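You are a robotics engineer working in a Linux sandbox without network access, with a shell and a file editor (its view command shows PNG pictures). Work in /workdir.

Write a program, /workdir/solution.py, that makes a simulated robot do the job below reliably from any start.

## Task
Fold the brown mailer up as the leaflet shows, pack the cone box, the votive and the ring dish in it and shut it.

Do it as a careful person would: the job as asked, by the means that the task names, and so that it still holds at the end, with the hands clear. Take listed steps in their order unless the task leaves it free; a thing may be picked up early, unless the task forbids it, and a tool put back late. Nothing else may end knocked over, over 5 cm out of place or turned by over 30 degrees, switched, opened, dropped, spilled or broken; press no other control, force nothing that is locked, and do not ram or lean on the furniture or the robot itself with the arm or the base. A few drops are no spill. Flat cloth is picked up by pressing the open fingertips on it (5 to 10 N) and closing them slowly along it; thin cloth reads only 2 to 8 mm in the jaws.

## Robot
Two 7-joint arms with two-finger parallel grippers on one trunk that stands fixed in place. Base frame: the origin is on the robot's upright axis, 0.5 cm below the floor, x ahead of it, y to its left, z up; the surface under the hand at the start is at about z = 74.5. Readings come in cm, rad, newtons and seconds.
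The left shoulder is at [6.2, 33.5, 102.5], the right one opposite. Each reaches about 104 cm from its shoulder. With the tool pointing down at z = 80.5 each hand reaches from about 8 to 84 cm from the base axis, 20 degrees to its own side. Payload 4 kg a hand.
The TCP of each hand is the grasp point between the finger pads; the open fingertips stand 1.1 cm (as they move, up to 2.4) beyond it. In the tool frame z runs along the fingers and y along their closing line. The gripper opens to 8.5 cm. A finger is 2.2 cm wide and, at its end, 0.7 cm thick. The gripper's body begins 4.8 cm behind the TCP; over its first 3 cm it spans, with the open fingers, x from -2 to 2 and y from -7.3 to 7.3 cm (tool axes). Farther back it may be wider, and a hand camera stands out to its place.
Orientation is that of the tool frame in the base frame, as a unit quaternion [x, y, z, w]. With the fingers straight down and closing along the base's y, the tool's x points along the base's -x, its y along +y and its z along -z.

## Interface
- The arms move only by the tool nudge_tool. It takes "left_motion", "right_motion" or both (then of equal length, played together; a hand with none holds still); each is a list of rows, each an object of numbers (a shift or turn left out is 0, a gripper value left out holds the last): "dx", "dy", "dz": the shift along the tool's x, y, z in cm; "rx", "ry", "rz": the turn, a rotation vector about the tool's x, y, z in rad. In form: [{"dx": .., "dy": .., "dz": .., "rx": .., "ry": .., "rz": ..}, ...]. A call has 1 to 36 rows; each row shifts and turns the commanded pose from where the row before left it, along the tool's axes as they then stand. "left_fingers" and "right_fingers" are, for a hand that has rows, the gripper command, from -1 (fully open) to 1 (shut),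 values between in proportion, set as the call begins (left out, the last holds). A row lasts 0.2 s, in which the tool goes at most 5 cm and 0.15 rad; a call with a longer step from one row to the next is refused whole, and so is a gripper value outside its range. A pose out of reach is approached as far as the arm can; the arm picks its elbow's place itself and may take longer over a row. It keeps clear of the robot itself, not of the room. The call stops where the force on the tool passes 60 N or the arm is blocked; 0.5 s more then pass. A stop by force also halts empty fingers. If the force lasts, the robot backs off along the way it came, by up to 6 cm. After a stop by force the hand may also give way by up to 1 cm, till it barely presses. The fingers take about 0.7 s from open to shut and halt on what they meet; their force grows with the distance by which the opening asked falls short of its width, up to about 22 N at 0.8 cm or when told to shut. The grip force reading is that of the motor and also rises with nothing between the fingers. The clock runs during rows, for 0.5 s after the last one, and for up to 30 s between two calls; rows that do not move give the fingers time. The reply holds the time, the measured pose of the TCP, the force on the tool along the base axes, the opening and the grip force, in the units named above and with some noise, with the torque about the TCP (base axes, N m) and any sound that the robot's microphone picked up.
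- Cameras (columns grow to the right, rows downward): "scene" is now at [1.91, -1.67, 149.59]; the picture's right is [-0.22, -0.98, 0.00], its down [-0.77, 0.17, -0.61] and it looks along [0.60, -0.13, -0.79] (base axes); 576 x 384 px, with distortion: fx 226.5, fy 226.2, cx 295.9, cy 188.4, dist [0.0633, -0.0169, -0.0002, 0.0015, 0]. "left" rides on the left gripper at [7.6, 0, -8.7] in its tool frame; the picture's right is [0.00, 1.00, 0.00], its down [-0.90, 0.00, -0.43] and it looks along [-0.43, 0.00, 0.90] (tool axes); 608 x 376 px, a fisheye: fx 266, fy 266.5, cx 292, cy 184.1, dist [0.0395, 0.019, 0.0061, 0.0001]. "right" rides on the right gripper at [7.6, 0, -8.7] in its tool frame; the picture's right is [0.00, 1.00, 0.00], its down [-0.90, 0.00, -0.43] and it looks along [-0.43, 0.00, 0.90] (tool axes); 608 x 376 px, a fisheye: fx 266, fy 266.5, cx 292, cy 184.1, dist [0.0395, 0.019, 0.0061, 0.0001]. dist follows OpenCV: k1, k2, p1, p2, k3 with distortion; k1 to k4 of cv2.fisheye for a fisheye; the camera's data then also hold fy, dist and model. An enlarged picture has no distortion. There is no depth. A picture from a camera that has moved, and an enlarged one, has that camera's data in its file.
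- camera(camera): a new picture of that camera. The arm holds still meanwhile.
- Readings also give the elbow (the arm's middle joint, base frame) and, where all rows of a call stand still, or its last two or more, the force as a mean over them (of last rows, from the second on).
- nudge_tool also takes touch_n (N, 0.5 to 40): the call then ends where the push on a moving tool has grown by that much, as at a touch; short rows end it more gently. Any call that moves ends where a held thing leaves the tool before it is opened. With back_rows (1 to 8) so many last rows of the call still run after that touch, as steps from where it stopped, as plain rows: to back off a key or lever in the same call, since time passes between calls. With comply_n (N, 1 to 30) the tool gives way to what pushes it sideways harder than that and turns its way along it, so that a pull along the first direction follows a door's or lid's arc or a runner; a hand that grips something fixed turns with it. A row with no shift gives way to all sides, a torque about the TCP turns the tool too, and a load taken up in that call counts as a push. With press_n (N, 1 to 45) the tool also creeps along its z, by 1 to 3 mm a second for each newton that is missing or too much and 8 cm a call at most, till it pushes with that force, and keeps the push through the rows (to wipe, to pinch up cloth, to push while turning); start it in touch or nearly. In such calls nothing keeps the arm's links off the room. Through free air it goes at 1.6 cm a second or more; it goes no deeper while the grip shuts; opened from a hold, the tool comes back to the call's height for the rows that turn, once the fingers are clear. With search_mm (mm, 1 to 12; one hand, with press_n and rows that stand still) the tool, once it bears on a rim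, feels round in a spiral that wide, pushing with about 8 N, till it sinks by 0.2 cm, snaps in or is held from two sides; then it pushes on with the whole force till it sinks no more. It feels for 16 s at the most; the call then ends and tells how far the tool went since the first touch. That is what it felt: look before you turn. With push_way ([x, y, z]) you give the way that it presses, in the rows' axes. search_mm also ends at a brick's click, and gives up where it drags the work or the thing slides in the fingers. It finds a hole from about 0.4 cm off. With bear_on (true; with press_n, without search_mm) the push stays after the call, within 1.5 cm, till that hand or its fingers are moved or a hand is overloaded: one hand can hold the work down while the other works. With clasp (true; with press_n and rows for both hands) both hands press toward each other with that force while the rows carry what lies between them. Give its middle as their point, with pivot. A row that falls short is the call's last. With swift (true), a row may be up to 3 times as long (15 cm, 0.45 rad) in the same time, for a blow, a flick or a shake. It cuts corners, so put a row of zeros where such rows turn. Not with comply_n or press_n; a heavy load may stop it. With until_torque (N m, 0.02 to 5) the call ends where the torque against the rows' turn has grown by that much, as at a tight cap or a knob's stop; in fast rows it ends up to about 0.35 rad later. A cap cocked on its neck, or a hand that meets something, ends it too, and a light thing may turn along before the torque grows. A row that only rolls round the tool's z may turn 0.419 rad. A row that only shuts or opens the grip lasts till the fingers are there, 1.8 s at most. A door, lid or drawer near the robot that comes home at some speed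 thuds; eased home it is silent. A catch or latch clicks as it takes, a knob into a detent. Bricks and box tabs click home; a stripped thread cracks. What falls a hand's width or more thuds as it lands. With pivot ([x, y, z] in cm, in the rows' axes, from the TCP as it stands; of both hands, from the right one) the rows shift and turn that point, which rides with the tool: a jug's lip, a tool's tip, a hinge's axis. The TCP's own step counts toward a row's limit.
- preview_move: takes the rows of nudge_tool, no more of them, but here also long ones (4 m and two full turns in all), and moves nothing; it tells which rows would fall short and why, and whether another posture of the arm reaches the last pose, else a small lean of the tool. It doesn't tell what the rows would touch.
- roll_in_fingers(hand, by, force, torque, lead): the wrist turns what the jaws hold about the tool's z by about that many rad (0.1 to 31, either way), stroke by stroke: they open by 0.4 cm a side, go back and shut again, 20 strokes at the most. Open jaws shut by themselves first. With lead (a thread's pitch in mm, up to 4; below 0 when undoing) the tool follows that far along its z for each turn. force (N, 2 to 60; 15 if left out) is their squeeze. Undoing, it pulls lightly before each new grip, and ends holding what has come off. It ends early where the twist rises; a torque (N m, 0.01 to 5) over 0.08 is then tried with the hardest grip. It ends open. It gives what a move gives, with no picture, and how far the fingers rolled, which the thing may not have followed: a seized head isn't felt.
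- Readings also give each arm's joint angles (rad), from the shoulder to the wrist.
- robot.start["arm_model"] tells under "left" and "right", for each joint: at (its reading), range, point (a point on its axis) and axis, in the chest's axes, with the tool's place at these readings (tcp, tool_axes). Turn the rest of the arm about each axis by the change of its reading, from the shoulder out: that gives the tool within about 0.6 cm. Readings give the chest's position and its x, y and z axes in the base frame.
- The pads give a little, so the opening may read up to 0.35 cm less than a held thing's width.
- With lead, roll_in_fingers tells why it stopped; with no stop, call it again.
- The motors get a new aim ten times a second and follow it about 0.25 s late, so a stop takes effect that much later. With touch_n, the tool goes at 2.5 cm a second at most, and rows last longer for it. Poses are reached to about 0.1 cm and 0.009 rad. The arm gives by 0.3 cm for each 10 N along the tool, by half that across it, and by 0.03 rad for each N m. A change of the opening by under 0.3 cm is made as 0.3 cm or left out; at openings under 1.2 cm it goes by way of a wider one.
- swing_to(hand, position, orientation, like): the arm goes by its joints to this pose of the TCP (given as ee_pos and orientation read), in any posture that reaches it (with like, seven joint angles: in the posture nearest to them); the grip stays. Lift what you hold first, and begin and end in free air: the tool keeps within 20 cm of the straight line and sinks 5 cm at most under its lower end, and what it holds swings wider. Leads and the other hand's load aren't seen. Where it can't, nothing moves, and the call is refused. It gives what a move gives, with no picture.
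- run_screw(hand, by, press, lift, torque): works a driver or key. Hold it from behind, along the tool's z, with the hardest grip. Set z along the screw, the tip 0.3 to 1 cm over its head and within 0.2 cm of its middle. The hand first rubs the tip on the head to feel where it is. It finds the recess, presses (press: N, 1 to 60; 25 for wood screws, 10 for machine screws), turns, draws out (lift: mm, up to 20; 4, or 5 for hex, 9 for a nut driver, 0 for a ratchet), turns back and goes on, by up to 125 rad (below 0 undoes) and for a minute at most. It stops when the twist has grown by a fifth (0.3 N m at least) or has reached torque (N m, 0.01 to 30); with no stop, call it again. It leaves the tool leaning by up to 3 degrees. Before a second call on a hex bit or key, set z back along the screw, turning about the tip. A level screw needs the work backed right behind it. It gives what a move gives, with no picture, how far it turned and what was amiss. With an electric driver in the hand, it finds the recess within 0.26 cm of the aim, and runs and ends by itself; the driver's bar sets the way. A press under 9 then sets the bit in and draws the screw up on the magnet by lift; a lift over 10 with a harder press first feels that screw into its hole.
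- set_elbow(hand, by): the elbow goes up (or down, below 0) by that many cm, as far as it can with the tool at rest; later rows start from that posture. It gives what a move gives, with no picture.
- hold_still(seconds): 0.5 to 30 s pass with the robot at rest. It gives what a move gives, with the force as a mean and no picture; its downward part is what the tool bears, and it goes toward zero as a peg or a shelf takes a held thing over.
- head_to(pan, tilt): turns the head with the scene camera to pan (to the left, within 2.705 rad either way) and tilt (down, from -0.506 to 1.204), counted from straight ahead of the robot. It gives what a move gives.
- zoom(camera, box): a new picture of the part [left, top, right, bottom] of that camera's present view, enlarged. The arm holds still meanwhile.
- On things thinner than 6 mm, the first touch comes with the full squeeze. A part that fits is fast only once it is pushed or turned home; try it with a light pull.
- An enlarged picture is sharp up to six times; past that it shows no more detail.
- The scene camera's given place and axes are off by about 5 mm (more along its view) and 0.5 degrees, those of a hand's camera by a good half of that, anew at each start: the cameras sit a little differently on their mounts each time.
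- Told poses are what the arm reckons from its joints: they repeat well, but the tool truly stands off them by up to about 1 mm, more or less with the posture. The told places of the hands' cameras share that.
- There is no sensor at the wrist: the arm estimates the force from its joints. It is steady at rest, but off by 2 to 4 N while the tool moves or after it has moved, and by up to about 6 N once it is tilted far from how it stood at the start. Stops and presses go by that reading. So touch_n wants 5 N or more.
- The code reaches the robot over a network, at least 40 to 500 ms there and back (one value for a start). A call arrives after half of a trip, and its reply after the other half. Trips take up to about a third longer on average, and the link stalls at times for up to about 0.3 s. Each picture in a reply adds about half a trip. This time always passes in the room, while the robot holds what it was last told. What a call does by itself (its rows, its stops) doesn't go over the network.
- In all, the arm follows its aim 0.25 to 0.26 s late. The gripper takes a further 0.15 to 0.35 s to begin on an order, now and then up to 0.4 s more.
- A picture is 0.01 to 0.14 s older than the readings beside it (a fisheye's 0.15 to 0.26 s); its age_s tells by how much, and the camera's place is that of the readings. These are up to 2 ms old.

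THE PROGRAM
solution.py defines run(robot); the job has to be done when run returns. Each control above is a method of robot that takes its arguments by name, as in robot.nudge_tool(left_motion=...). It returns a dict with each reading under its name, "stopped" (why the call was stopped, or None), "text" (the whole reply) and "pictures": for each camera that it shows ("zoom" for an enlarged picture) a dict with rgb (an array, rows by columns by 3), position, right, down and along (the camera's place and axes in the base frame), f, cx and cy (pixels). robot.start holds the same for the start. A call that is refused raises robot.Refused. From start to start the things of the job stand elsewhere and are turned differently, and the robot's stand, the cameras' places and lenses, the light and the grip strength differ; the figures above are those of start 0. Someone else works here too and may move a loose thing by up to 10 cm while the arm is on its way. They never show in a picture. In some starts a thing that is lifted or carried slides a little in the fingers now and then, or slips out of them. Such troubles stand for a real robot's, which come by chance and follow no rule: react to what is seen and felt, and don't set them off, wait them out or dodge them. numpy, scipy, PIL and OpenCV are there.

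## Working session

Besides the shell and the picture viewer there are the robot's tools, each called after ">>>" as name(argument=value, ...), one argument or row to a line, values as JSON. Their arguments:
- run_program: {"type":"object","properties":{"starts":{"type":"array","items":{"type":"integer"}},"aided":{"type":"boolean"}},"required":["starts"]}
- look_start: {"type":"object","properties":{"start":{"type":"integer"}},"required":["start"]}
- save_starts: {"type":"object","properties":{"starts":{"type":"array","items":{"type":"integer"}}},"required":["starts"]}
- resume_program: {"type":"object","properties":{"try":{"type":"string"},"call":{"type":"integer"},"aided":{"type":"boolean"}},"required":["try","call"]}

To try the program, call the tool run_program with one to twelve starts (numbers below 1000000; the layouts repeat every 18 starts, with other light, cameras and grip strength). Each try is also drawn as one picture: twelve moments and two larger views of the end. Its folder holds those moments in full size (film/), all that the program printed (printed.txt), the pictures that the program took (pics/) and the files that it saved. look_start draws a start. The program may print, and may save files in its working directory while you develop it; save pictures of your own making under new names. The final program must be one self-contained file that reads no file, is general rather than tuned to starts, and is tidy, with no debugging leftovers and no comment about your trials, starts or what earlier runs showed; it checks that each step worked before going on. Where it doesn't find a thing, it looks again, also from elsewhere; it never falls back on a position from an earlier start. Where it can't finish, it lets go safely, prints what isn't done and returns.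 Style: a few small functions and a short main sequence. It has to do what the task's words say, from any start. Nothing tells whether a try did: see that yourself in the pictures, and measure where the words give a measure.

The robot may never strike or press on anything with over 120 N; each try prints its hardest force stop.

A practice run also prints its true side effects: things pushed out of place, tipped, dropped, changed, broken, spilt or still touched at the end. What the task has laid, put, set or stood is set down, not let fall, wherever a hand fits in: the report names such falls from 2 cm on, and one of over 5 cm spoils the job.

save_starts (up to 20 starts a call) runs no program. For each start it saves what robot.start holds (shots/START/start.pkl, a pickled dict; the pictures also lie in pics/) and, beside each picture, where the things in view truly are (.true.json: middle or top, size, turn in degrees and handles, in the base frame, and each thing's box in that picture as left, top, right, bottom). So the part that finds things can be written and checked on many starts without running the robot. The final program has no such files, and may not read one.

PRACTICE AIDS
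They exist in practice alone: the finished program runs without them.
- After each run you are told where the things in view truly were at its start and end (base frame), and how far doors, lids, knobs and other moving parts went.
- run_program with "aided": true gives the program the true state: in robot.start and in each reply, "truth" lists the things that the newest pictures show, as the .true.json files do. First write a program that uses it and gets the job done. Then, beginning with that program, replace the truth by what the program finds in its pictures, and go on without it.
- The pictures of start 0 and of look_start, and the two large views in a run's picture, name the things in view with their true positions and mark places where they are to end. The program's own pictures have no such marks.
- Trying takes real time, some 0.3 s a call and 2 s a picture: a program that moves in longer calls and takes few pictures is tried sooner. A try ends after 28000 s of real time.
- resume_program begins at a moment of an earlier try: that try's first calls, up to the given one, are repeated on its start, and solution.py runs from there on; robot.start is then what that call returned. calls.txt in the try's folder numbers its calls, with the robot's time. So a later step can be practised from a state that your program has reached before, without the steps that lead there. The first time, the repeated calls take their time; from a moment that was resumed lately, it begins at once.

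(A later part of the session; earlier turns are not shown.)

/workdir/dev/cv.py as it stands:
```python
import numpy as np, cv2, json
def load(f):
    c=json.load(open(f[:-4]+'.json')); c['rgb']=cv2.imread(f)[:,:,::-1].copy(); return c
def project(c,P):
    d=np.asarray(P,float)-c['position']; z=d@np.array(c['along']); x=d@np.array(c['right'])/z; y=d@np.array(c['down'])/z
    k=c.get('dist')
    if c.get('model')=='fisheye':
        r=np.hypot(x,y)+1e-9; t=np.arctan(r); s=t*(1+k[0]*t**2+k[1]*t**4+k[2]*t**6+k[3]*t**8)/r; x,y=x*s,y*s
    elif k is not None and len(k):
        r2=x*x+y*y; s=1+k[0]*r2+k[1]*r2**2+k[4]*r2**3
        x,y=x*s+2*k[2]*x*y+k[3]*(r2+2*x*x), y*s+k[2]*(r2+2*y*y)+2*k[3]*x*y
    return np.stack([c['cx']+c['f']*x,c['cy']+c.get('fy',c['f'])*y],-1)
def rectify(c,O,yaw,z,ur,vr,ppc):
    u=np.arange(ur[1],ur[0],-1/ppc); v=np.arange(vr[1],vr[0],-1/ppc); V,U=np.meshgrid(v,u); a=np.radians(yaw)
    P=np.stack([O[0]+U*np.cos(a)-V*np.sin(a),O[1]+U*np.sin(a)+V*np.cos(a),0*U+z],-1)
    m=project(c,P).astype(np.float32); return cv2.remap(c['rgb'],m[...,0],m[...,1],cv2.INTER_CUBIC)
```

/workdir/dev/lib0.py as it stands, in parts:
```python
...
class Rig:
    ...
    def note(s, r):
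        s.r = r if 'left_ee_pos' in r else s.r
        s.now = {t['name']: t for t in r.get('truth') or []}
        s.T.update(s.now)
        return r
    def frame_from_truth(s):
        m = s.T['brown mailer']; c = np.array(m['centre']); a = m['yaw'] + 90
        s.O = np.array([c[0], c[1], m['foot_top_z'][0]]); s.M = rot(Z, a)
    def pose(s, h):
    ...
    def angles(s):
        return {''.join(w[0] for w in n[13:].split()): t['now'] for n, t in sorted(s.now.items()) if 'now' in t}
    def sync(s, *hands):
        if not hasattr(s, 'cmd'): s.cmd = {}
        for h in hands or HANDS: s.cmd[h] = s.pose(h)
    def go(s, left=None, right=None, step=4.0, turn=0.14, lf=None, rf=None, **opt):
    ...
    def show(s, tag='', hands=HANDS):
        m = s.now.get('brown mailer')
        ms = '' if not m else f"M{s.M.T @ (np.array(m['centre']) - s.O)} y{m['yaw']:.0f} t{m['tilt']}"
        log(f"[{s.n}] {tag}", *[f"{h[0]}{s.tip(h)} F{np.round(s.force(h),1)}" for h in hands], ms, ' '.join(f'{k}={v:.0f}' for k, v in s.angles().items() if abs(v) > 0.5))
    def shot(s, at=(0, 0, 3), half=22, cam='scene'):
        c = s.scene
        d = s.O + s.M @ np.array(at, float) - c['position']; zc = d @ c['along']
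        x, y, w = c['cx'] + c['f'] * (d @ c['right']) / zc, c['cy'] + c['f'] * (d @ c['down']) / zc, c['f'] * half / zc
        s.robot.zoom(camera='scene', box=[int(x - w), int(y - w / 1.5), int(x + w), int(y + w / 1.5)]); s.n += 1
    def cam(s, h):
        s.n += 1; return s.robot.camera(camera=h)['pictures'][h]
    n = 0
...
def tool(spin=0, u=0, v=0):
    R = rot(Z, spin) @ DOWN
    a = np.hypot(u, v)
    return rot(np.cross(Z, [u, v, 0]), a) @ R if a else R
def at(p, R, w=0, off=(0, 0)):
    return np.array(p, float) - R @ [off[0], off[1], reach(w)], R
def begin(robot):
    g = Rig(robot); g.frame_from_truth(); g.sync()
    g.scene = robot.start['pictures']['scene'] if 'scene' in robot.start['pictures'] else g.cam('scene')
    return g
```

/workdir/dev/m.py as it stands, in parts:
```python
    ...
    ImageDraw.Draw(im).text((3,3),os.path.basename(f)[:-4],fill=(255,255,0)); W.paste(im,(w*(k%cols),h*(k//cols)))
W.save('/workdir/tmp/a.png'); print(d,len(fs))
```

```bash
cd /workdir && dev/l
```

```text
/workdir/runs/013_start0
   ! left hand out of reach, approached as far as the arm can: row 4 (row 4: the arm would meet the robot's body; short by 1.1 cm and 0.105 rad)
   ! left hand out of reach, approached as far as the arm can: row 1 (row 1: the arm would meet the robot's body; short by 2.9 cm and 0.105 rad)
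[5] bear l[-11.25   3.71   4.82] F[ 2.1  0.9 -0.1] r[ 1.03 -3.01  0.5 ] F[-3.1  0.  15.1] M[-0.5   0.03  0.2 ] y-86 t0 fw=23 low=1 row=1
   ! left hand out of reach, approached as far as the arm can: row 3 (row 3: the arm would meet the robot's body; short by 0.5 cm and 0.017 rad)
[6] under l[-10.83   3.81   4.34] F[0.9 1.5 0.5] r[ 1.03 -3.01  0.5 ] F[-3.   0.1 15.2] M[-0.5   0.03  0.2 ] y-86 t0 fw=23 low=1 row=1
   ! left hand out of reach, approached as far as the arm can: row 1 (row 1: the arm would meet the robot's body; short by 2.6 cm and 0.087 rad)
[7] top40 l[-10.86   3.81   4.34] F[0.5 2.  0.6] M[-0.5   0.03  0.2 ] y-86 t0 fw=23 low=1 row=1
   ! left hand out of reach, approached as far as the arm can: row 1 (row 1: the arm would meet the robot's body; short by 2.7 cm and 0.087 rad)
[8] back l[-10.87   3.8    4.34] F[0.7 2.  0.6] M[-0.5   0.03  0.2 ] y-86 t0 fw=23 low=1 row=1
   ! left hand out of reach, approached as far as the arm can: row 1 (row 1: the arm would meet the robot's body; short by 2.5 cm and 0.087 rad)
[9] top60 l[-10.87   3.8    4.34] F[0.6 1.8 0.6] M[-0.5   0.03  0.2 ] y-86 t0 fw=23 low=1 row=1
   ! left hand out of reach, approached as far as the arm can: row 2 (row 2: the arm would meet the robot's body; short by 2.2 cm and 0.052 rad)
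[10] back l[-8.91  3.84  5.09] F[-0.6  0.9 -0.6] M[-0.5   0.03  0.2 ] y-86 t0 fw=23 low=1 row=1
   ! left hand out of reach, approached as far as the arm can: row 1 (row 1: the arm would meet the robot's body; short by 2.2 cm and 0.052 rad)
[11] top75 l[-8.92  3.85  5.08] F[-0.6  1.  -0.7] M[-0.5   0.03  0.2 ] y-86 t0 fw=23 low=1 row=1
   ! left hand out of reach, approached as far as the arm can: row 4 (row 4: the arm would meet the robot's body; short by 0.5 cm and 0.0 rad)
[12] back l[-6.23  4.04  6.36] F[ 2.4  1.3 -0.6] M[-0.49  0.13  0.2 ] y-86 t0 fw=23 low=1 row=1
   ! left hand out of reach, approached as far as the arm can: row 1 (row 1: the arm would meet the robot's body; short by 3.6 cm and 0.017 rad)
[13] top90 l[-6.23  4.03  6.36] F[ 2.5  1.5 -0.9] M[-0.49  0.13  0.2 ] y-86 t0 fw=23 low=1 row=1
   ! left hand out of reach, approached as far as the arm can: row 6 (row 6: the arm would meet the robot's body; short by 0.5 cm and 0.0 rad)
[14] back l[-6.38  3.96  6.29] F[1.7 1.2 0.1] M[-0.49  0.13  0.2 ] y-86 t0 fw=23 low=1 row=1
[15] 30s M[-0.49  0.13  0.2 ] y-86 t0 fw=23 low=1 row=1
   ! left hand out of reach, approached as far as the arm can: row 1 (row 1: the arm would meet the robot's body; short by 2.6 cm and 0.0 rad)
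[16] top110 l[-6.35  3.97  6.29] F[1.7 1.3 0.3] M[-0.49  0.13  0.2 ] y-86 t0 fw=23 low=1 row=1
   ! left hand out of reach, approached as far as the arm can: row 9 (row 9: the arm would meet the robot's body; short by 0.5 cm and 0.0 rad)
[17] back M[-0.49  0.13  0.2 ] y-86 t0 fw=23 low=1 row=1
   ! left hand out of reach, approached as far as the arm can: row 1 (row 1: the arm would meet the robot's body; short by 1.8 cm and 0.0 rad)
   ! left hand out of reach, approached as far as the arm can: row 8 (row 8: the arm would meet the robot's body; short by 0.5 cm and 0.0 rad)
[20] back l[-6.36  4.03  6.3 ] F[ 0.8  2.5 -1.3] M[-0.49  0.13  0.2 ] y-86 t0 fw=23 row=1
   ! left hand out of reach, approached as far as the arm can: row 1 (row 1: the arm would meet the robot's body; short by 1.8 cm and 0.0 rad)
[21] top130 l[-6.29  3.95  6.27] F[ 0.9  1.1 -0.9] M[-0.49  0.13  0.2 ] y-86 t0 fw=23 row=1
   ! left hand out of reach, approached as far as the arm can: row 11 (row 11: the arm would meet the robot's body; short by 0.5 cm and 0.0 rad)
[22] back l[-6.3   4.06  6.28] F[2.6 2.9 0.2] M[-0.49  0.13  0.2 ] y-86 t0 fw=23 row=1
   ! left hand out of reach, approached as far as the arm can: row 1 (row 1: the arm would meet the robot's body; short by 0.4 cm and 0.0 rad)
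[23] top150 l[-6.28  4.05  6.29] F[2.4 3.  0.2] M[-0.49  0.13  0.2 ] y-86 t0 fw=23 row=1
[24] back l[-5.88  3.96  6.52] F[ 1.1  1.1 -0.6] M[-0.49  0.13  0.2 ] y-86 t0 fw=23 row=1
```

```bash
cd /workdir && cat > dev/e6.py <<'E'
def run(robot):
    g = begin(robot)
    RR = tool(0, u=15,v=-35)
    w=5; off=(0,-w/2)
    A=lambda u,z,l=7: at((u,6,z),tool(270,u=-l,v=20),w,off)
    def arc(a,r): return A(-6.15-r*np.cos(np.radians(a)),0.15+r*np.sin(np.radians(a)))
    g.go(right=at((4,-1,2),RR), left=A(-13,4))
    g.frame_from_truth(); g.sync()
    g.go(right=at((1,-4,1.5),RR), left=A(-13,0.8)); g.sync()
    g.go(right=at((1,-4,0),RR),step=0.2,touch_n=5)
    g.go(right=[g.cmd['right']]*4, press_n=15, bear_on=True, push_way=list(RR.T@-Z)); g.show('bear')
    g.go(left=[A(-6.15-6.1*np.cos(np.radians(a)),6.2*np.sin(np.radians(a))-1.6) for a in range(23,60,4)],step=0.5); g.show('under')
    last=50
    for top,back in ((60,25),(75,25),(90,35),(110,45),(130,60),(145,70)):
        g.go(left=[arc(a,5.2) for a in np.linspace(last,top,10)]+[arc(top,5.2)]*3); g.show(f'top{top}',['left'])
        if top==110:
            g.go(left=[arc(a,5.2) for a in np.linspace(top,back,10)]); g.show(f'back',[])
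            g.go(left=[arc(a,5.2) for a in np.linspace(back,top,10)]); g.note(robot.hold_still(seconds=20)); g.n+=1
        g.go(left=[arc(a,r) for a,r in zip(np.linspace(top,back,10),np.linspace(5.2,6.0,10))]); g.show(f'back',['left']); last=back+15
        if top in (90,):
            for s in (30,):
                g.note(robot.hold_still(seconds=s)); g.n+=1; g.show(f'{s}s',[])
    g.shot((0,0,2),18)
E
cat dev/lib0.py dev/e6.py > solution.py
```

```text
(no output)
```

>>> resume_program(
  try="012_start0",
  call=17,
  aided=true,
)

```text
start 0: the program ran to its end; ended at 141 s after 23 calls; force stops 0; side effects: mailer is still touched; picture: runs/014_start0/film.png
truly, at the start (base frame, cm): brown mailer middle [46.7, -16.1, 74.7], turned -86.0 degrees; cone box middle [60.7, -36.4, 75.5], turned -120.0 degrees; brown mailer inside top [47.1, -16.1, 74.8], turned -86.0 degrees; votive middle [53.0, 10.9, 75.6], turned -176.0 degrees; ring dish middle [70.8, -34.3, 75.4], turned 152.0 degrees; drain pin middle [47.6, 18.8, 77.3], turned -89.0 degrees; drain pin middle [42.8, 18.7, 77.3], turned -89.0 degrees; brown mailer left inner wall middle [45.2, 3.2, 74.7], turned to 0.0 degrees (shut 90.0, open 0.0); drain pin middle [52.4, 18.9, 77.3], turned -89.0 degrees; brown mailer left wall top middle [45.5, -0.1, 74.7], turned to 0.0 degrees (shut 90.0, open 0.0); pin block middle [47.6, 18.8, 75.6], turned -89.0 degrees; brown mailer left outer wall middle [45.7, -3.5, 74.7], turned to 0.0 degrees (shut 90.0, open 0.0); brown mailer left back ear middle [54.8, -3.5, 74.7], turned to 0.0 degrees (shut 90.0, open 0.0); brown mailer left front ear middle [36.7, -4.8, 74.7], turned to -0.0 degrees (shut 90.0, open 0.0); brown mailer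 right inner wall middle [48.1, -35.4, 74.7], turned to 0.0 degrees (shut 90.0, open 0.0); planter core middle [45.4, 26.2, 76.7], turned 91.0 degrees
truly, at the end (base frame, cm): brown mailer middle [47.4, -15.9, 74.7], turned -90.0 degrees; cone box middle [60.7, -36.4, 75.5], turned -120.0 degrees; brown mailer inside top [47.8, -15.8, 74.8], turned -90.0 degrees; votive middle [53.0, 10.9, 75.6], turned -176.0 degrees; ring dish middle [70.8, -34.3, 75.4], turned 152.0 degrees; brown mailer left front ear middle [40.3, -3.9, 77.4], turned to -1.2 degrees (shut 90.0, open 0.0); brown mailer right outer wall middle [47.4, -28.5, 74.7], turned to 0.1 degrees (shut 90.0, open 0.0); brown mailer front wall middle [40.3, -15.9, 77.5], turned to 72.1 degrees (shut 90.0, open 0.0); brown mailer back wall middle [56.6, -15.8, 74.7], turned to 0.0 degrees (shut 90.0, open 0.0); brown mailer right back ear middle [56.5, -27.8, 74.7], turned to 0.1 degrees (shut 90.0, open 0.0); brown mailer right front ear middle [40.3, -27.8, 77.4], turned to -1.2 degrees (shut 90.0, open 0.0); brown mailer right wall top middle [47.5, -31.9, 74.7], turned to -0.0 degrees (shut 90.0, open 0.0); brown mailer left outer wall middle [47.4, -3.2, 74.7], turned to 0.0 degrees (shut 90.0, open 0.0); brown mailer right inner wall middle [47.5, -35.2, 74.7], turned to -0.0 degrees (shut 90.0, open 0.0); brown mailer left wall top middle [47.4, 0.2, 74.7], turned to -0.0 degrees (shut 90.0, open 0.0); brown mailer left inner wall middle [47.4, 3.5, 74.7], turned to -0.0 degrees (shut 90.0, open 0.0)
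truly, parts that move: brown mailer left inner wall turns from 90 (shut) to 0 (open) degrees: 0 at the start, 0 to 0 on the way, -0 at the end; brown mailer left wall top turns from 90 (shut) to 0 (open) degrees: 0 at the start, 0 to 0 on the way, -0 at the end; brown mailer left outer wall turns from 90 (shut) to 0 (open) degrees: 0 at the start, 0 to 0.9 on the way, 0 at the end; brown mailer left back ear turns from 90 (shut) to 0 (open) degrees: 0 at the start, 0 to 0.1 on the way, 0.1 at the end; brown mailer left front ear turns from 90 (shut) to 0 (open) degrees: -0 at the start, -2.2 to -0 on the way, -1.2 at the end; brown mailer right inner wall turns from 90 (shut) to 0 (open) degrees: 0 at the start, 0 to 0 on the way, -0 at the end; brown mailer front wall turns from 90 (shut) to 0 (open) degrees: 23.4 at the start, 23 to 135.6 on the way, 72.1 at the end; brown mailer back wall turns from 90 (shut) to 0 (open) degrees: 0 at the start, 0 to 0 on the way, 0 at the end
```

```bash
cd /workdir && dev/l | cut -c1-150 | head -30
```

```text
/workdir/runs/014_start0
[5] bear l[-10.51   6.02   1.15] F[ 0.2  0.3 -0.5] r[ 1.05 -3.99  0.57] F[-4.9 -0.4 14.4] M[-0.01 -0.1   0.2 ] y-86 t0 fw=23 row=1
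[6] under l[-7.06  6.12  3.99] F[-4.1  1.9 -0.9] r[ 1.23 -3.93  0.59] F[ 0.1 -0.5 15.7] M[ 0.3  -0.02  0.2 ] y-87 t0 fw=51
[7] top60 l[-6.36  6.07  4.9 ] F[-1.9  1.9 -2.2] M[0.41 0.07 0.2 ] y-88 t0 fw=58
[8] back l[-9.04  6.04  3.01] F[0.8 1.3 0.1] M[0.41 0.07 0.2 ] y-88 t0 fw=30
[9] top75 l[-5.42  6.05  5.65] F[-6.   1.8  1. ] M[0.71 0.05 0.2 ] y-89 t0 fw=64
[10] back l[-9.05  6.16  2.98] F[ 1.3 -0.9  0.8] M[0.71 0.05 0.2 ] y-89 t0 fw=32
[11] top90 l[-3.95  5.99  5.86] F[-4.3 -0.6  1.4] M[0.71 0.05 0.2 ] y-90 t0 fw=78
[12] back l[-8.59  6.16  3.88] F[ 1.2 -0.1 -0.7] M[0.71 0.05 0.2 ] y-90 t0 fw=39
[13] 30s M[0.71 0.05 0.2 ] y-90 t0 fw=39
[14] top110 l[-2.11  6.05  5.44] F[-4.   1.3 -0.1] M[0.71 0.05 0.2 ] y-90 t0 fw=96
[15] back M[0.71 0.05 0.2 ] y-90 t0 fw=49
[18] back l[-7.9   6.12  4.8 ] F[1.8 0.9 0.3] M[0.71 0.05 0.2 ] y-90 t0 fw=56
[19] top130 l[-0.38  6.06  4.67] F[-2.7 -0.1  4.2] M[0.71 0.05 0.2 ] y-90 t0 fw=119
[20] back l[-6.64  6.09  5.66] F[ 0.4  1.1 -0.6] M[0.71 0.05 0.2 ] y-90 t0 fw=63
[21] top145 l[0.62 6.03 3.88] F[-2.3 -1.2  6. ] M[0.71 0.05 0.2 ] y-90 t0 fw=136 lfe=-2 rfe=-2
[22] back l[-5.77  6.12  6.08] F[ 0.8  1.2 -1.3] M[0.71 0.05 0.2 ] y-90 t0 fw=72 lfe=-1 rfe=-1
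```

```bash
cd /workdir && cat > dev/e7.py <<'E'
def run(robot):
    g = begin(robot)
    RR = tool(0, u=15,v=-35)
    w=5; off=(0,-w/2)
    A=lambda u,z,l=7: at((u,6,z),tool(270,u=-l,v=20),w,off)
    def arc(a,r): return A(-6.15-r*np.cos(np.radians(a)),0.15+r*np.sin(np.radians(a)))
    last=70
    def cyc(top,hold,back=75):
        nonlocal last
        g.go(left=[arc(a,5.2) for a in np.linspace(last,top,10)]); g.show(f'top{top} hold {hold}',['left'])
        while hold>0:
            g.note(robot.hold_still(seconds=min(30,hold))); g.n+=1; hold-=30
        g.go(left=[arc(a,r) for a,r in zip(np.linspace(top,back,10),np.linspace(5.2,5.6,10))]); g.show(f'      back {g.angles()["fw"]}',[]); last=back
    for h in (0,0,5,10,20,40,80): cyc(140,h)
    g.go(right=at((3,-8,12),RR))
    cyc(160,0); cyc(168,0); cyc(172,0); cyc(172,10); cyc(172,30)
    g.note(robot.hold_still(seconds=30)); g.show('30s',[])
    g.note(robot.hold_still(seconds=30)); g.show('60s',[])
E
cat dev/lib0.py dev/e7.py > solution.py
```

```text
(no output)
```

>>> resume_program(
  try="014_start0",
  call=22,
  aided=true,
)

```text
start 0: the program ran to its end; ended at 376 s after 38 calls; force stops 0; side effects: none; picture: runs/015_start0/film.png
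truly, at the start (base frame, cm): brown mailer middle [46.7, -16.1, 74.7], turned -86.0 degrees; cone box middle [60.7, -36.4, 75.5], turned -120.0 degrees; brown mailer inside top [47.1, -16.1, 74.8], turned -86.0 degrees; votive middle [53.0, 10.9, 75.6], turned -176.0 degrees; ring dish middle [70.8, -34.3, 75.4], turned 152.0 degrees; drain pin middle [47.6, 18.8, 77.3], turned -89.0 degrees; drain pin middle [42.8, 18.7, 77.3], turned -89.0 degrees; brown mailer left inner wall middle [45.2, 3.2, 74.7], turned to 0.0 degrees (shut 90.0, open 0.0); drain pin middle [52.4, 18.9, 77.3], turned -89.0 degrees; brown mailer left wall top middle [45.5, -0.1, 74.7], turned to 0.0 degrees (shut 90.0, open 0.0); pin block middle [47.6, 18.8, 75.6], turned -89.0 degrees; brown mailer left outer wall middle [45.7, -3.5, 74.7], turned to 0.0 degrees (shut 90.0, open 0.0); brown mailer left back ear middle [54.8, -3.5, 74.7], turned to 0.0 degrees (shut 90.0, open 0.0); brown mailer left front ear middle [36.7, -4.8, 74.7], turned to -0.0 degrees (shut 90.0, open 0.0); brown mailer right inner wall middle [48.1, -35.4, 74.7], turned to 0.0 degrees (shut 90.0, open 0.0); planter core middle [45.4, 26.2, 76.7], turned 91.0 degrees
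truly, at the end (base frame, cm): brown mailer middle [49.3, -15.9, 74.7], turned -92.0 degrees; cone box middle [60.7, -36.4, 75.5], turned -120.0 degrees; brown mailer inside top [49.7, -15.9, 74.8], turned -92.0 degrees; votive middle [53.0, 10.9, 75.6], turned -176.0 degrees; ring dish middle [70.8, -34.3, 75.4], turned 152.0 degrees; brown mailer left front ear middle [43.0, -3.8, 77.6], turned to -9.0 degrees (shut 90.0, open 0.0); brown mailer front wall middle [43.0, -15.7, 77.7], turned to 86.9 degrees (shut 90.0, open 0.0); brown mailer left outer wall middle [49.7, -3.3, 74.7], turned to 0.0 degrees (shut 90.0, open 0.0); brown mailer right front ear middle [42.2, -27.6, 77.6], turned to -9.0 degrees (shut 90.0, open 0.0); brown mailer right outer wall middle [48.9, -28.6, 74.7], turned to 0.0 degrees (shut 90.0, open 0.0); brown mailer right wall top middle [48.8, -31.9, 74.7], turned to 0.0 degrees (shut 90.0, open 0.0); brown mailer left wall top middle [49.9, 0.1, 74.7], turned to -0.0 degrees (shut 90.0, open 0.0); brown mailer right back ear middle [58.0, -28.2, 74.7], turned to 0.1 degrees (shut 90.0, open 0.0); brown mailer right inner wall middle [48.7, -35.3, 74.7], turned to -0.0 degrees (shut 90.0, open 0.0); brown mailer left inner wall middle [50.0, 3.4, 74.7], turned to -0.0 degrees (shut 90.0, open 0.0); brown mailer back wall middle [58.5, -16.2, 74.7], turned to -0.0 degrees (shut 90.0, open 0.0)
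truly, parts that move: brown mailer left inner wall turns from 90 (shut) to 0 (open) degrees: 0 at the start, 0 to 0 on the way, -0 at the end; brown mailer left wall top turns from 90 (shut) to 0 (open) degrees: 0 at the start, 0 to 0 on the way, -0 at the end; brown mailer left outer wall turns from 90 (shut) to 0 (open) degrees: 0 at the start, 0 to 0.9 on the way, 0 at the end; brown mailer left back ear turns from 90 (shut) to 0 (open) degrees: 0 at the start, 0 to 0.1 on the way, 0.1 at the end; brown mailer left front ear turns from 90 (shut) to 0 (open) degrees: -0 at the start, -21.6 to -0 on the way, -9 at the end; brown mailer right inner wall turns from 90 (shut) to 0 (open) degrees: 0 at the start, 0 to 0 on the way, -0 at the end; brown mailer front wall turns from 90 (shut) to 0 (open) degrees: 23.4 at the start, 23 to 145.6 on the way, 86.9 at the end; brown mailer back wall turns from 90 (shut) to 0 (open) degrees: 0 at the start, 0 to 0 on the way, -0 at the end
```

```bash
cd /workdir && dev/l | cut -c1-150 | head -40; head -3 runs/015*/calls.txt; tail -2 runs/014*/calls.txt
```

```text
/workdir/runs/015_start0
[2] top140 hold 0 l[0.31 5.88 4.18] F[-1.9 -0.2  4.2] M[0.71 0.05 0.2 ] y-89 t0 fw=131
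[3]       back 67.0 M[0.71 0.05 0.2 ] y-89 t0 fw=67
[4] top140 hold 0 l[0.35 6.01 3.97] F[-2.9  0.3  5.4] M[0.71 0.05 0.2 ] y-89 t0 fw=134
[5]       back 71.2 M[0.71 0.05 0.2 ] y-89 t0 fw=71
[6] top140 hold 5 l[0.4  6.   3.97] F[-1.2 -0.7  4.4] M[0.71 0.05 0.2 ] y-89 t0 fw=134
[8]       back 78.9 M[0.71 0.05 0.2 ] y-89 t0 fw=79
[9] top140 hold 10 l[0.35 6.02 3.91] F[-2.1 -1.4  3.2] M[0.71 0.05 0.2 ] y-89 t0 fw=134
[11]       back 79.8 M[0.71 0.05 0.2 ] y-89 t0 fw=80
[12] top140 hold 20 l[0.4  5.98 3.93] F[-1.9 -1.5  4.3] M[0.71 0.05 0.2 ] y-89 t0 fw=134
[14]       back 80.2 M[0.71 0.05 0.2 ] y-89 t0 fw=80 lfe=-1 rfe=-1
[15] top140 hold 40 l[0.43 6.   3.9 ] F[-2.6 -0.7  4.4] M[0.71 0.05 0.2 ] y-89 t0 fw=135 lfe=-1 rfe=-1
[18]       back 80.2 M[0.71 0.15 0.2 ] y-89 t0 fw=80 lfe=-1 rfe=-1
[19] top140 hold 80 l[0.45 6.04 3.91] F[-3.2  0.3  4.6] M[0.71 0.15 0.2 ] y-89 t0 fw=135 lfe=-2 rfe=-2
[23]       back 80.5 M[0.71 0.15 0.2 ] y-89 t0 fw=80 lfe=-1 rfe=-1
[25] top160 hold 0 l[1.07 5.73 2.94] F[-3.9 -0.  10.1] M[ 2.   -0.04  0.2 ] y-90 t0 fw=140 lfe=-6 rfe=-6
[26]       back 81.5 M[ 2.6  -0.08  0.2 ] y-92 t0 fw=82 lfe=-1 rfe=-1
[27] top168 hold 0 l[1.24 5.84 2.32] F[-7.2  2.  15.7] M[ 2.6  -0.08  0.2 ] y-92 t0 fw=138 lfe=-3 rfe=-3
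[28]       back 81.6 M[2.61 0.02 0.2 ] y-92 t0 fw=82 lfe=-1 rfe=-1
[29] top172 hold 0 l[1.04 5.82 2.1 ] F[-9.9  1.3 17.3] M[2.61 0.02 0.2 ] y-92 t0 fw=139 lfe=-4 rfe=-4
[30]       back 82.0 M[ 2.6  -0.08  0.2 ] y-92 t0 fw=82 lfe=-1 rfe=-1
[31] top172 hold 10 l[1.06 5.74 2.15] F[-9.9  1.9 16.9] M[ 2.6  -0.08  0.2 ] y-92 t0 fw=139 lfe=-3 rfe=-3
[33]       back 85.7 M[ 2.6  -0.08  0.2 ] y-92 t0 fw=86 lfe=-5 rfe=-5
[34] top172 hold 30 l[1.12 5.81 2.1 ] F[-10.6   2.2  17. ] M[ 2.6  -0.08  0.2 ] y-92 t0 fw=141 lfe=-8 rfe=-8
[36]       back 86.9 M[2.61 0.02 0.2 ] y-92 t0 fw=87 lfe=-9 rfe=-9
[36] 30s M[2.61 0.02 0.2 ] y-92 t0 fw=87 lfe=-9 rfe=-9
[36] 60s M[2.61 0.02 0.2 ] y-92 t0 fw=87 lfe=-9 rfe=-9
1 7.8 s nudge_tool
2 10.6 s nudge_tool
3 13.0 s nudge_tool
39 141.0 s nudge_tool
40 141.2 s zoom
```

```bash
cd /workdir
python3 -c "import mujoco" 2>&1 | tail -1; python3 -c "import matplotlib" 2>&1 | tail -1
cat > dev/top.py <<'E'
import sys,pickle; sys.path.insert(0,'dev')
from cv import *
out=[]
for i in range(18):
    d=pickle.load(open(f'shots/{i}/start.pkl','rb'))
    T={t['name']:t for t in json.load(open(f'shots/{i}/pics/000_scene.true.json'))['things']}
    z=T['brown mailer']['foot_top_z'][0]; s=2.6
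    im=rectify(d['pictures']['scene'],(0,0),0,z,(-5,105),(-70,55),s).copy()
    P=lambda x,y:(int((55-y)*s),int((105-x)*s))
    for y in (33.5,-33.5): cv2.circle(im,P(6.2,y),int(5*s),(255,0,0),1)
    cv2.circle(im,P(0,0),int(4*s),(255,0,0),1)
    for x in range(0,105,10):
        for y in range(-70,55,10): cv2.circle(im,P(x,y),1,(255,255,0),-1)
    cv2.putText(im,str(i),(5,20),0,0.7,(255,0,0),2); out.append(im)
cv2.imwrite('tmp/a.png',np.vstack([np.hstack(out[k:k+6]) for k in (0,6,12)])[:,:,::-1])
E
python3 dev/top.py
```

```text
ModuleNotFoundError: No module named 'matplotlib'
```

View /workdir/tmp/a.png

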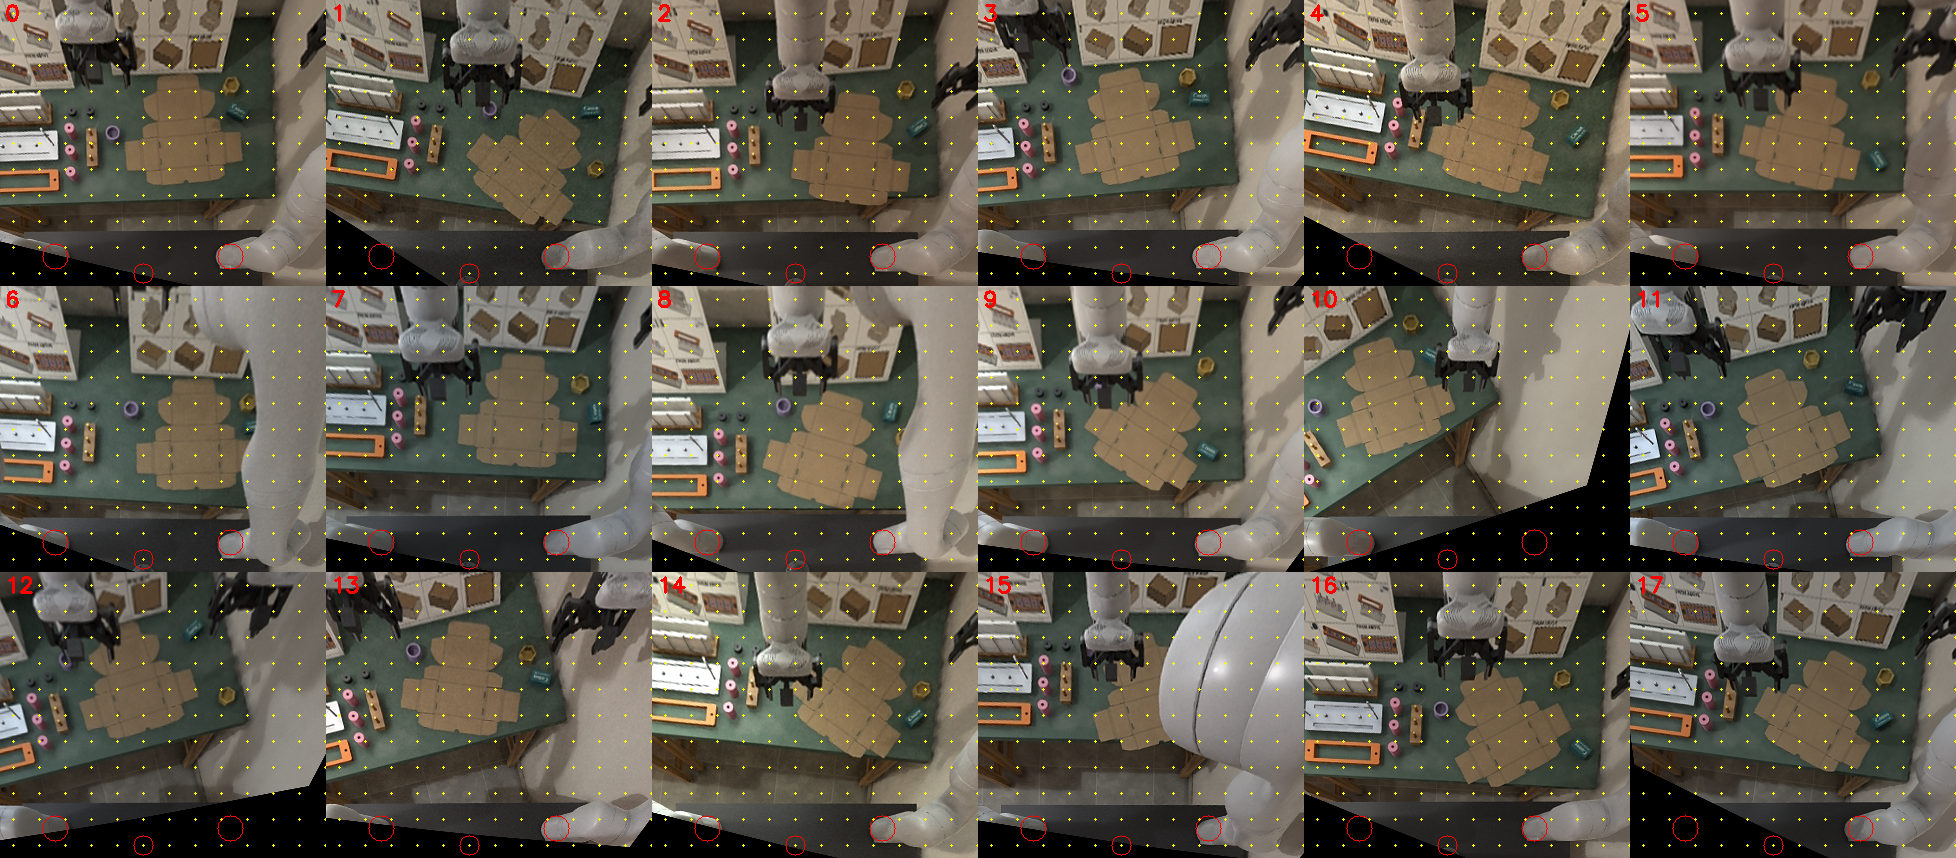

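```bash
cd /workdir
cat > dev/core.py <<'E'
import numpy as np
from scipy.optimize import least_squares
from scipy.spatial.transform import Rotation

X, Y, Z = np.eye(3)
SIDE = {"left": 1, "right": -1}
OTHER = {"left": "right", "right": "left"}


class Trouble(Exception):
    """A step could not be done."""


# ---------------------------------------------------------------- geometry

def vec(*parts):
    return np.array(parts, float)


def turn(axis, degrees):
    """Rotation matrix about an axis of any length."""
    return Rotation.from_rotvec(np.radians(degrees) * np.asarray(axis) / max(np.linalg.norm(axis), 1e-9)).as_matrix()


def tool(spin, u=0.0, v=0.0):
    """Fingers down, spun about the vertical, with the wrist leaning toward u and v (degrees)."""
    return turn(np.cross(Z, [u, v, 0]), np.hypot(u, v)) @ turn(Z, spin) @ np.diag([-1.0, 1, -1])


def tip_length(gap):
    """How far the fingertips stand beyond the TCP at this opening."""
    return np.sqrt(5.75 ** 2 - (gap / 2 - 0.57) ** 2) - 3.31


def tip_offset(axes, gap, finger=None):
    """From the TCP to the middle of the fingertips, or to the inner edge of the one on the side `finger`."""
    side = 0 if finger is None else np.sign(axes[:, 1] @ finger)
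    return axes @ vec(0, side * gap / 2, tip_length(gap))


def tips_at(point, axes, gap=0.0, finger=None):
    return np.asarray(point, float) - tip_offset(axes, gap, finger), axes


def arm_shape(model, joints):
    """Points and axes of the joints, and the tool's pose, in the chest's axes."""
    R, t, points, axes = np.eye(3), np.zeros(3), [], []
    for point, axis, angle in zip(np.array(model["point"]), np.array(model["axis"]), joints - np.array(model["at"])):
        points.append(R @ point + t)
        axes.append(R @ axis)
        R = R @ turn(axis, np.degrees(angle))
        t = points[-1] - R @ point
    return np.array(points), np.array(axes), R @ model["tcp"] + t, R @ np.array(model["tool_axes"]).T


def solve_arm(model, position, orientation, joints):
    """Joint angles near `joints`, the third one kept, that give a pose in the chest's axes; None if there are none."""
    joints, free = np.array(joints, float), [0, 1, 3, 4, 5, 6]
    for _ in range(40):
        points, axes, tcp, R = arm_shape(model, joints)
        miss = np.r_[(position - tcp) / 30, Rotation.from_matrix(orientation @ R.T).as_rotvec()]
        if np.linalg.norm(miss) < 2e-3:
            return joints
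        J = np.hstack([np.cross(axes, tcp - points) / 30, axes])[free].T
        step = J.T @ np.linalg.solve(J @ J.T + 1e-3 * np.eye(6), miss)
        joints[free] += step * min(1, 0.5 / np.abs(step).max())
    return None


# ---------------------------------------------------------------- motion

class Rig:
    """The robot, driven in the mailer's frame: u toward the lid, v to the left, z up from the table."""

    def __init__(self, robot):
        self.robot, self.state = robot, robot.start
        self.model = robot.start["arm_model"]
        self.origin, self.axes = np.zeros(3), np.eye(3)
        self.aim = {hand: self.reading(hand) for hand in SIDE}

    def reading(self, hand):
        return vec(*self.state[hand + "_ee_pos"]), Rotation.from_quat(self.state[hand + "_orientation"]).as_matrix()

    def to_base(self, pose):
        return self.origin + self.axes @ pose[0], self.axes @ pose[1]

    def to_frame(self, pose):
        return self.axes.T @ (pose[0] - self.origin), self.axes.T @ pose[1]

    def pose(self, hand):
        return self.to_frame(self.reading(hand))

    def gap(self, hand):
        return self.state[hand + "_gripper_width"]

    def tip(self, hand, finger=None):
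        position, axes = self.pose(hand)
        return position + tip_offset(axes, self.gap(hand), finger)

    def force(self, hand):
        return self.axes.T @ self.state[hand + "_contact_force"]

    def steps(self, paths, step):
        """The hands' paths as equally many poses in the base frame, each within a row of the one before."""
        out = {hand: [self.aim[hand]] for hand in paths}
        for goals in zip(*paths.values()):
            legs = {}
            for hand, goal in zip(paths, goals):
                (p, R), (q, S) = out[hand][-1], self.to_base(goal)
                legs[hand] = p, R, q - p, Rotation.from_matrix(R.T @ S).as_rotvec()
            count = 1 + int(max(max(np.linalg.norm(d) / step, np.linalg.norm(r) / 0.14) for _, _, d, r in legs.values()))
            for hand, (p, R, d, r) in legs.items():
                out[hand] += [(p + d * k / count, R @ Rotation.from_rotvec(r * k / count).as_matrix()) for k in range(1, count + 1)]
        return out

    def move_both(self, paths, step=3.0, **options):
        """Runs the hands through their poses; returns why the robot stopped early, or None."""
        poses = self.steps(paths, step)
        total = len(next(iter(poses.values()))) - 1
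        for first in range(0, total, 36):
            part = {hand: way[first:first + 37] for hand, way in poses.items()}
            self.state = self.robot.nudge_tool(**{hand + "_motion": rows(way) for hand, way in part.items()}, **options)
            why = "out of reach" if "out of reach" in self.state["text"] else self.state["stopped"]
            self.aim.update({hand: self.reading(hand) if why else way[-1] for hand, way in part.items()})
            if why:
                return why
        return None

    def move(self, hand, *path, step=3.0, **options):
        why = self.move_both({hand: path}, step, **options)
        if why:
            raise Trouble(f"the {hand} hand was stopped: {why}")

    def touch(self, hand, way, newtons=5.0, step=0.12):
        """Feels along `way`; tells whether the hand met something."""
        position, axes = self.to_frame(self.aim[hand])
        return "force" in (self.move_both({hand: [(position + way, axes)]}, step, touch_n=newtons) or "")

    def shift(self, hand, way, **options):
        position, axes = self.to_frame(self.aim[hand])
        self.move(hand, (position + way, axes), **options)

    def grip(self, hand, gap):
        self.state = self.robot.nudge_tool(**{hand + "_motion": [{"dz": 0.0}], hand + "_fingers": float(1 - gap / 4.25)})

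    def bear(self, hand, newtons):
        down = self.aim[hand][1].T @ -Z
        self.state = self.robot.nudge_tool(**{hand + "_motion": [{"dz": 0.0}] * 4}, press_n=newtons, bear_on=True, push_way=down.tolist())
        position, axes = self.reading(hand)
        self.aim[hand] = position - 0.04 * newtons * Z, self.aim[hand][1]

    def wait(self, seconds):
        self.state = self.robot.hold_still(seconds=seconds)

    def posture(self, hand, path):
        """Joint angles at the first pose from which the whole path is run clear of the joints' ends, the elbow high."""
        model, side, chest = self.model[hand], SIDE[hand], vec(*self.state["chest position"])
        low, high = np.array(model["range"]).T
        path = [(p - chest, R) for p, R in map(self.to_base, path)]
        toward = path[0][0] - model["point"][1]
        heading, camera = np.arctan2(toward[1], toward[0]), np.arctan2(path[0][1][1, 0], path[0][1][0, 0])
        best = -np.inf, None
        for third in ((0, 0.3, -0.3, 0.6, -0.6, -0.9) if hand == "left" else (0.1, 0.4, 0.7, 1.0, 1.3)):
            way = [vec(-side * heading, 0.6, third, 1.4, 0, 1.1, side * (heading - camera))]
            for pose in path:
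                way.append(None if way[-1] is None else solve_arm(model, *pose, way[-1]))
            if way[-1] is not None:
                way = np.array(way[1:])
                way[:, 6] -= 2 * np.pi * np.round(way[:, 6].mean() / (2 * np.pi))
                score = min(0.45, np.minimum(way - low, high - way).min()) - 0.1 * abs(third)
                if score > best[0]:
                    best = score, way[0]
        if best[1] is None:
            raise Trouble(f"the {hand} arm has no posture for its next move")
        return best[1]

    def swing(self, hand, *path):
        """Swings to the first pose of a path, in a posture that suits the rest of it."""
        position, axes = self.to_base(path[0])
        self.state = self.robot.swing_to(hand=hand, position=position.tolist(), like=self.posture(hand, path).tolist(),
                                         orientation=Rotation.from_matrix(axes).as_quat().tolist())
        self.aim[hand] = self.reading(hand)
        if self.state["stopped"]:
            raise Trouble(f"the {hand} arm was stopped: {self.state['stopped']}")


def rows(poses):
    """Rows for nudge_tool that lead from each pose to the next."""
    steps = [np.r_[R.T @ (q - p), Rotation.from_matrix(R.T @ S).as_rotvec()] for (p, R), (q, S) in zip(poses, poses[1:])]
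    return [dict(zip(("dx", "dy", "dz", "rx", "ry", "rz"), step.tolist())) for step in steps]

E
python3 - <<'E'
import pickle
d=pickle.load(open('/workdir/shots/0/start.pkl','rb'))
open('/workdir/dev/spy.py','w').write('ARM_MODEL='+repr(d['arm_model'])+'''
import sys, time, traceback, json
np.set_printoptions(precision=2, suppress=True, linewidth=200)
LOG = open('log.txt', 'w'); JL = open('joints.txt', 'w')
def log(*a): print(*a, file=LOG, flush=True)
def f1(v, n=1): return ','.join(f'{x:.{n}f}'.replace('-0.0','0.0') if n==1 else f'{x:.{n}f}' for x in v)
class Spy:
    def __init__(s, robot, n=0):
        s._r = robot; s.start = dict(robot.start); s.start.setdefault('arm_model', ARM_MODEL); s.Refused = robot.Refused; s.n = n; s.rig = None
        s.T = {t['name']: t for t in s.start.get('truth') or []}; s.shown = {}; s.scene = s.start['pictures'].get('scene')
        if 'left_ee_pos' not in s.start: s.start.update(s.hold_still(seconds=0.5))
    def __getattr__(s, name):
        def call(**k):
            fr = [f for f in traceback.extract_stack() if f.name not in ('call','move','move_both','touch','shift','grip','bear','wait','swing','<lambda>')][-1]
            try: r = getattr(s._r, name)(**k)
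            except s.Refused as e:
                log('REFUSED', name, fr.name, str(e)[:300]); raise
            s.n += 1
            now = {t['name']: t for t in r.get('truth') or []}; s.T.update(now)
            if 'left_ee_pos' in r and s.rig:
                g = s.rig; old = g.state; g.state = r
                hs = [h for h in SIDE if h + '_motion' in k or k.get('hand') == h] or list(SIDE)
                A = {''.join(w[0] for w in n[13:].split()): round(t['now']) for n, t in sorted(now.items()) if 'now' in t}
                m = now.get('brown mailer')
                if m: A['M'] = f1(g.axes.T @ (np.array(m['centre']) - g.origin)) + f"y{m['yaw'] + 90 - np.degrees(np.arctan2(g.axes[1,0], g.axes[0,0])):.0f}t{m['tilt']}"
                ch = {a: b for a, b in A.items() if s.shown.get(a, 0) != b}; s.shown.update(A)
                tag = {'nudge_tool': 'T' if 'touch_n' in k else 'P' if 'press_n' in k else 'G' if any(h + '_fingers' in k for h in SIDE) else '', 'swing_to': 'S', 'hold_still': 'W'}.get(name, name)
                log(f"{s.n} {fr.name} {tag}", *[f"{h[0]}[{f1(g.tip(h))}]w{g.gap(h):.2f} F[{f1(g.force(h),0)}]" for h in hs], *[f'{a}={b}' for a, b in ch.items()])
                print(s.n, fr.name, tag, *[f"{h[0]} {f1(r[h+'_joint angles'],2)} e {f1(r[h+'_elbow'],0)}" for h in SIDE], file=JL, flush=True)
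                g.state = old
                extra = [l for l in r['text'].split('\\n') if not l.startswith(('time_s', 'left_', 'right_', 'chest', 'head', 'left joints', 'right joints', 'truth', 'stops so far', 'hardest press')) and 'changed by as much' not in l and 'mean' not in l]
                if extra: log('   !', ' | '.join(extra)[:220])
            return r
        return call
def true_frame(g):
    T = g.robot.T; m = T['brown mailer']; c = np.array(m['centre'], float); a = m['yaw'] + 90
    g.origin = vec(c[0], c[1], T['votive']['foot_top_z'][0] if not g.origin[2] else g.origin[2]); g.axes = turn(Z, a)
def begin(robot, n=0):
    spy = Spy(robot, n); g = Rig(spy); spy.rig = g
    if spy.T: true_frame(g)
    return g
def shot(g, at=(0, 0, 3), half=20):
    s = g.robot
    if s.scene is None: s.scene = s.camera(camera='scene')['pictures']['scene']
    c = s.scene; d = g.origin + g.axes @ np.array(at, float) - c['position']; zc = d @ c['along']
    x, y, w = c['cx'] + c['f'] * (d @ c['right']) / zc, c['cy'] + c['f'] * (d @ c['down']) / zc, c['f'] * half / zc
    s.zoom(camera='scene', box=[int(x - w), int(y - w / 1.5), int(x + w), int(y + w / 1.5)])
def run(robot):
    g = begin(robot, N0)
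    try: trial(g)
    except Exception: log(traceback.format_exc()[-700:])
''')
E
cat > dev/b <<'E'
#!/bin/bash
# b trial [first call number]
cd /workdir; { cat dev/core.py dev/fold.py dev/see.py dev/main.py dev/spy.py dev/$1.py 2>/dev/null; echo; echo "N0=${2:-0}"; } > solution.py; python3 -m py_compile solution.py
E
chmod +x dev/b
cat > dev/fold.py <<'E'

# ---------------------------------------------------------------- folding

CREASE_TIME = 5.0
EAR_V = 9.25


def rise(rig, hand, height):
    """Draws the hand straight up until its fingertips are at this height."""
    rig.shift(hand, max(0.0, height - rig.tip(hand)[2]) * Z)
    rig.aim[hand] = rig.reading(hand)


def hold_floor(rig, hand, u, gap, v=3.5, lean_u=0.0):
    """Pins the mailer's floor with two fingertips, the wrist leaning off to the hand's own side."""
    side = SIDE[hand]
    axes = tool(180 + 90 * side, v=25 * side)
    over, near = (tips_at((u, v * side, z), axes, gap) for z in (11, 1.4))
    rig.grip(hand, gap)
    rig.swing(hand, over, near)
    rig.move(hand, near)
    if not rig.touch(hand, -1.5 * Z):
        raise Trouble("the mailer's floor was not felt")
    rig.bear(hand, 25)


def fold_flap(rig, hand, hinge, out, length, spin, angle, lean=7, aside=0):
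    """Pries a flat flap up by its edge, gets behind it and creases it over to `angle`."""
    gap = 3.5

    def finger(degrees, radius, lean, sink=0.0, aside=0):
        a = np.radians(degrees)
        point = hinge + radius * (np.cos(a) * out + np.sin(a) * Z) - sink * Z
        return tips_at(point, turn(X, -aside) @ tool(spin, *lean * out[:2]), gap, out)

    near = finger(0, length + 0.8, 8, -0.6)
    over = near[0] + 10 * Z, near[1]
    rig.grip(hand, gap)
    rig.swing(hand, over, near, finger(angle, length, lean))
    rig.move(hand, near)
    rig.touch(hand, -1.2 * Z)
    sink = hinge[2] - rig.tip(hand, out)[2]
    if not rig.touch(hand, -1.6 * out, 5, 0.08):
        raise Trouble("the flap's edge was not felt")
    edge = (rig.tip(hand, out) - hinge) @ out
    log('edge', edge, length, sink)
    rig.move(hand, *[finger(a, edge - 0.25 - 0.1 * a / 50, 8, sink) for a in (0, 0, *range(2, 51, 3))])
    rig.wait(1.5)
    rig.move(hand, finger(45, length + 1, 8), finger(20, length + 1.2, 8), finger(24, length + 0.3, lean, 1.8))
    way = [finger(a, length - 0.1, lean, np.interp(a, [60, 90], [1.8, 1.0])) for a in range(24, 90, 5)]
    way += [finger(a, length - 1.1, lean, 0, aside*min(1,(a-90)/20)) for a in np.arange(90, angle + 1, 5)]
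    rig.move(hand, *way)
    rig.wait(CREASE_TIME)
    rig.move(hand, *[finger(a, length - 1, lean) for a in np.arange(angle, angle * 0.6 - 10, -8)])
    rise(rig, hand, 11)


def fold_front_ear(rig, hand):
    """Sweeps an ear of the standing front wall round into the box and creases it."""
    side = SIDE[hand]
    axes = tool(180 + 90 * side, v=10 * side)

    def finger(degrees, radius=4.6, z=2.0):
        a = np.radians(degrees)
        return tips_at((-6.6 + radius * np.sin(a), side * (EAR_V + radius * np.cos(a)), z), axes)

    rig.grip(hand, 0)
    rig.swing(hand, finger(-35, z=11), finger(-35), finger(140))
    rig.move(hand, finger(-35, 5.2))
    for top in (60, 100, 120, 135):
        rig.move(hand, *[finger(a) for a in range({60:-25,100:60,120:100,135:120}[top], top+1, 5)])
    rig.wait(CREASE_TIME)
    rig.move(hand, *[finger(a) for a in range(135, 50, -10)])
    rise(rig, hand, 11)

E
cat > dev/t1.py <<'E'
def trial(g):
    hold_floor(g, 'right', 4.3, 3.5, 4.5)
    fold_flap(g, 'left', vec(-6.15, 4, 0.15), -X, 6.27, 270, 145, 10, 15)
    shot(g)
    fold_front_ear(g, 'left')
    fold_flap(g, 'left', vec(8.8, EAR_V, 0.15), Y, 5.65, 180, 160, 20)
    shot(g)
E
dev/b t1
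```

```text
(no output)
```

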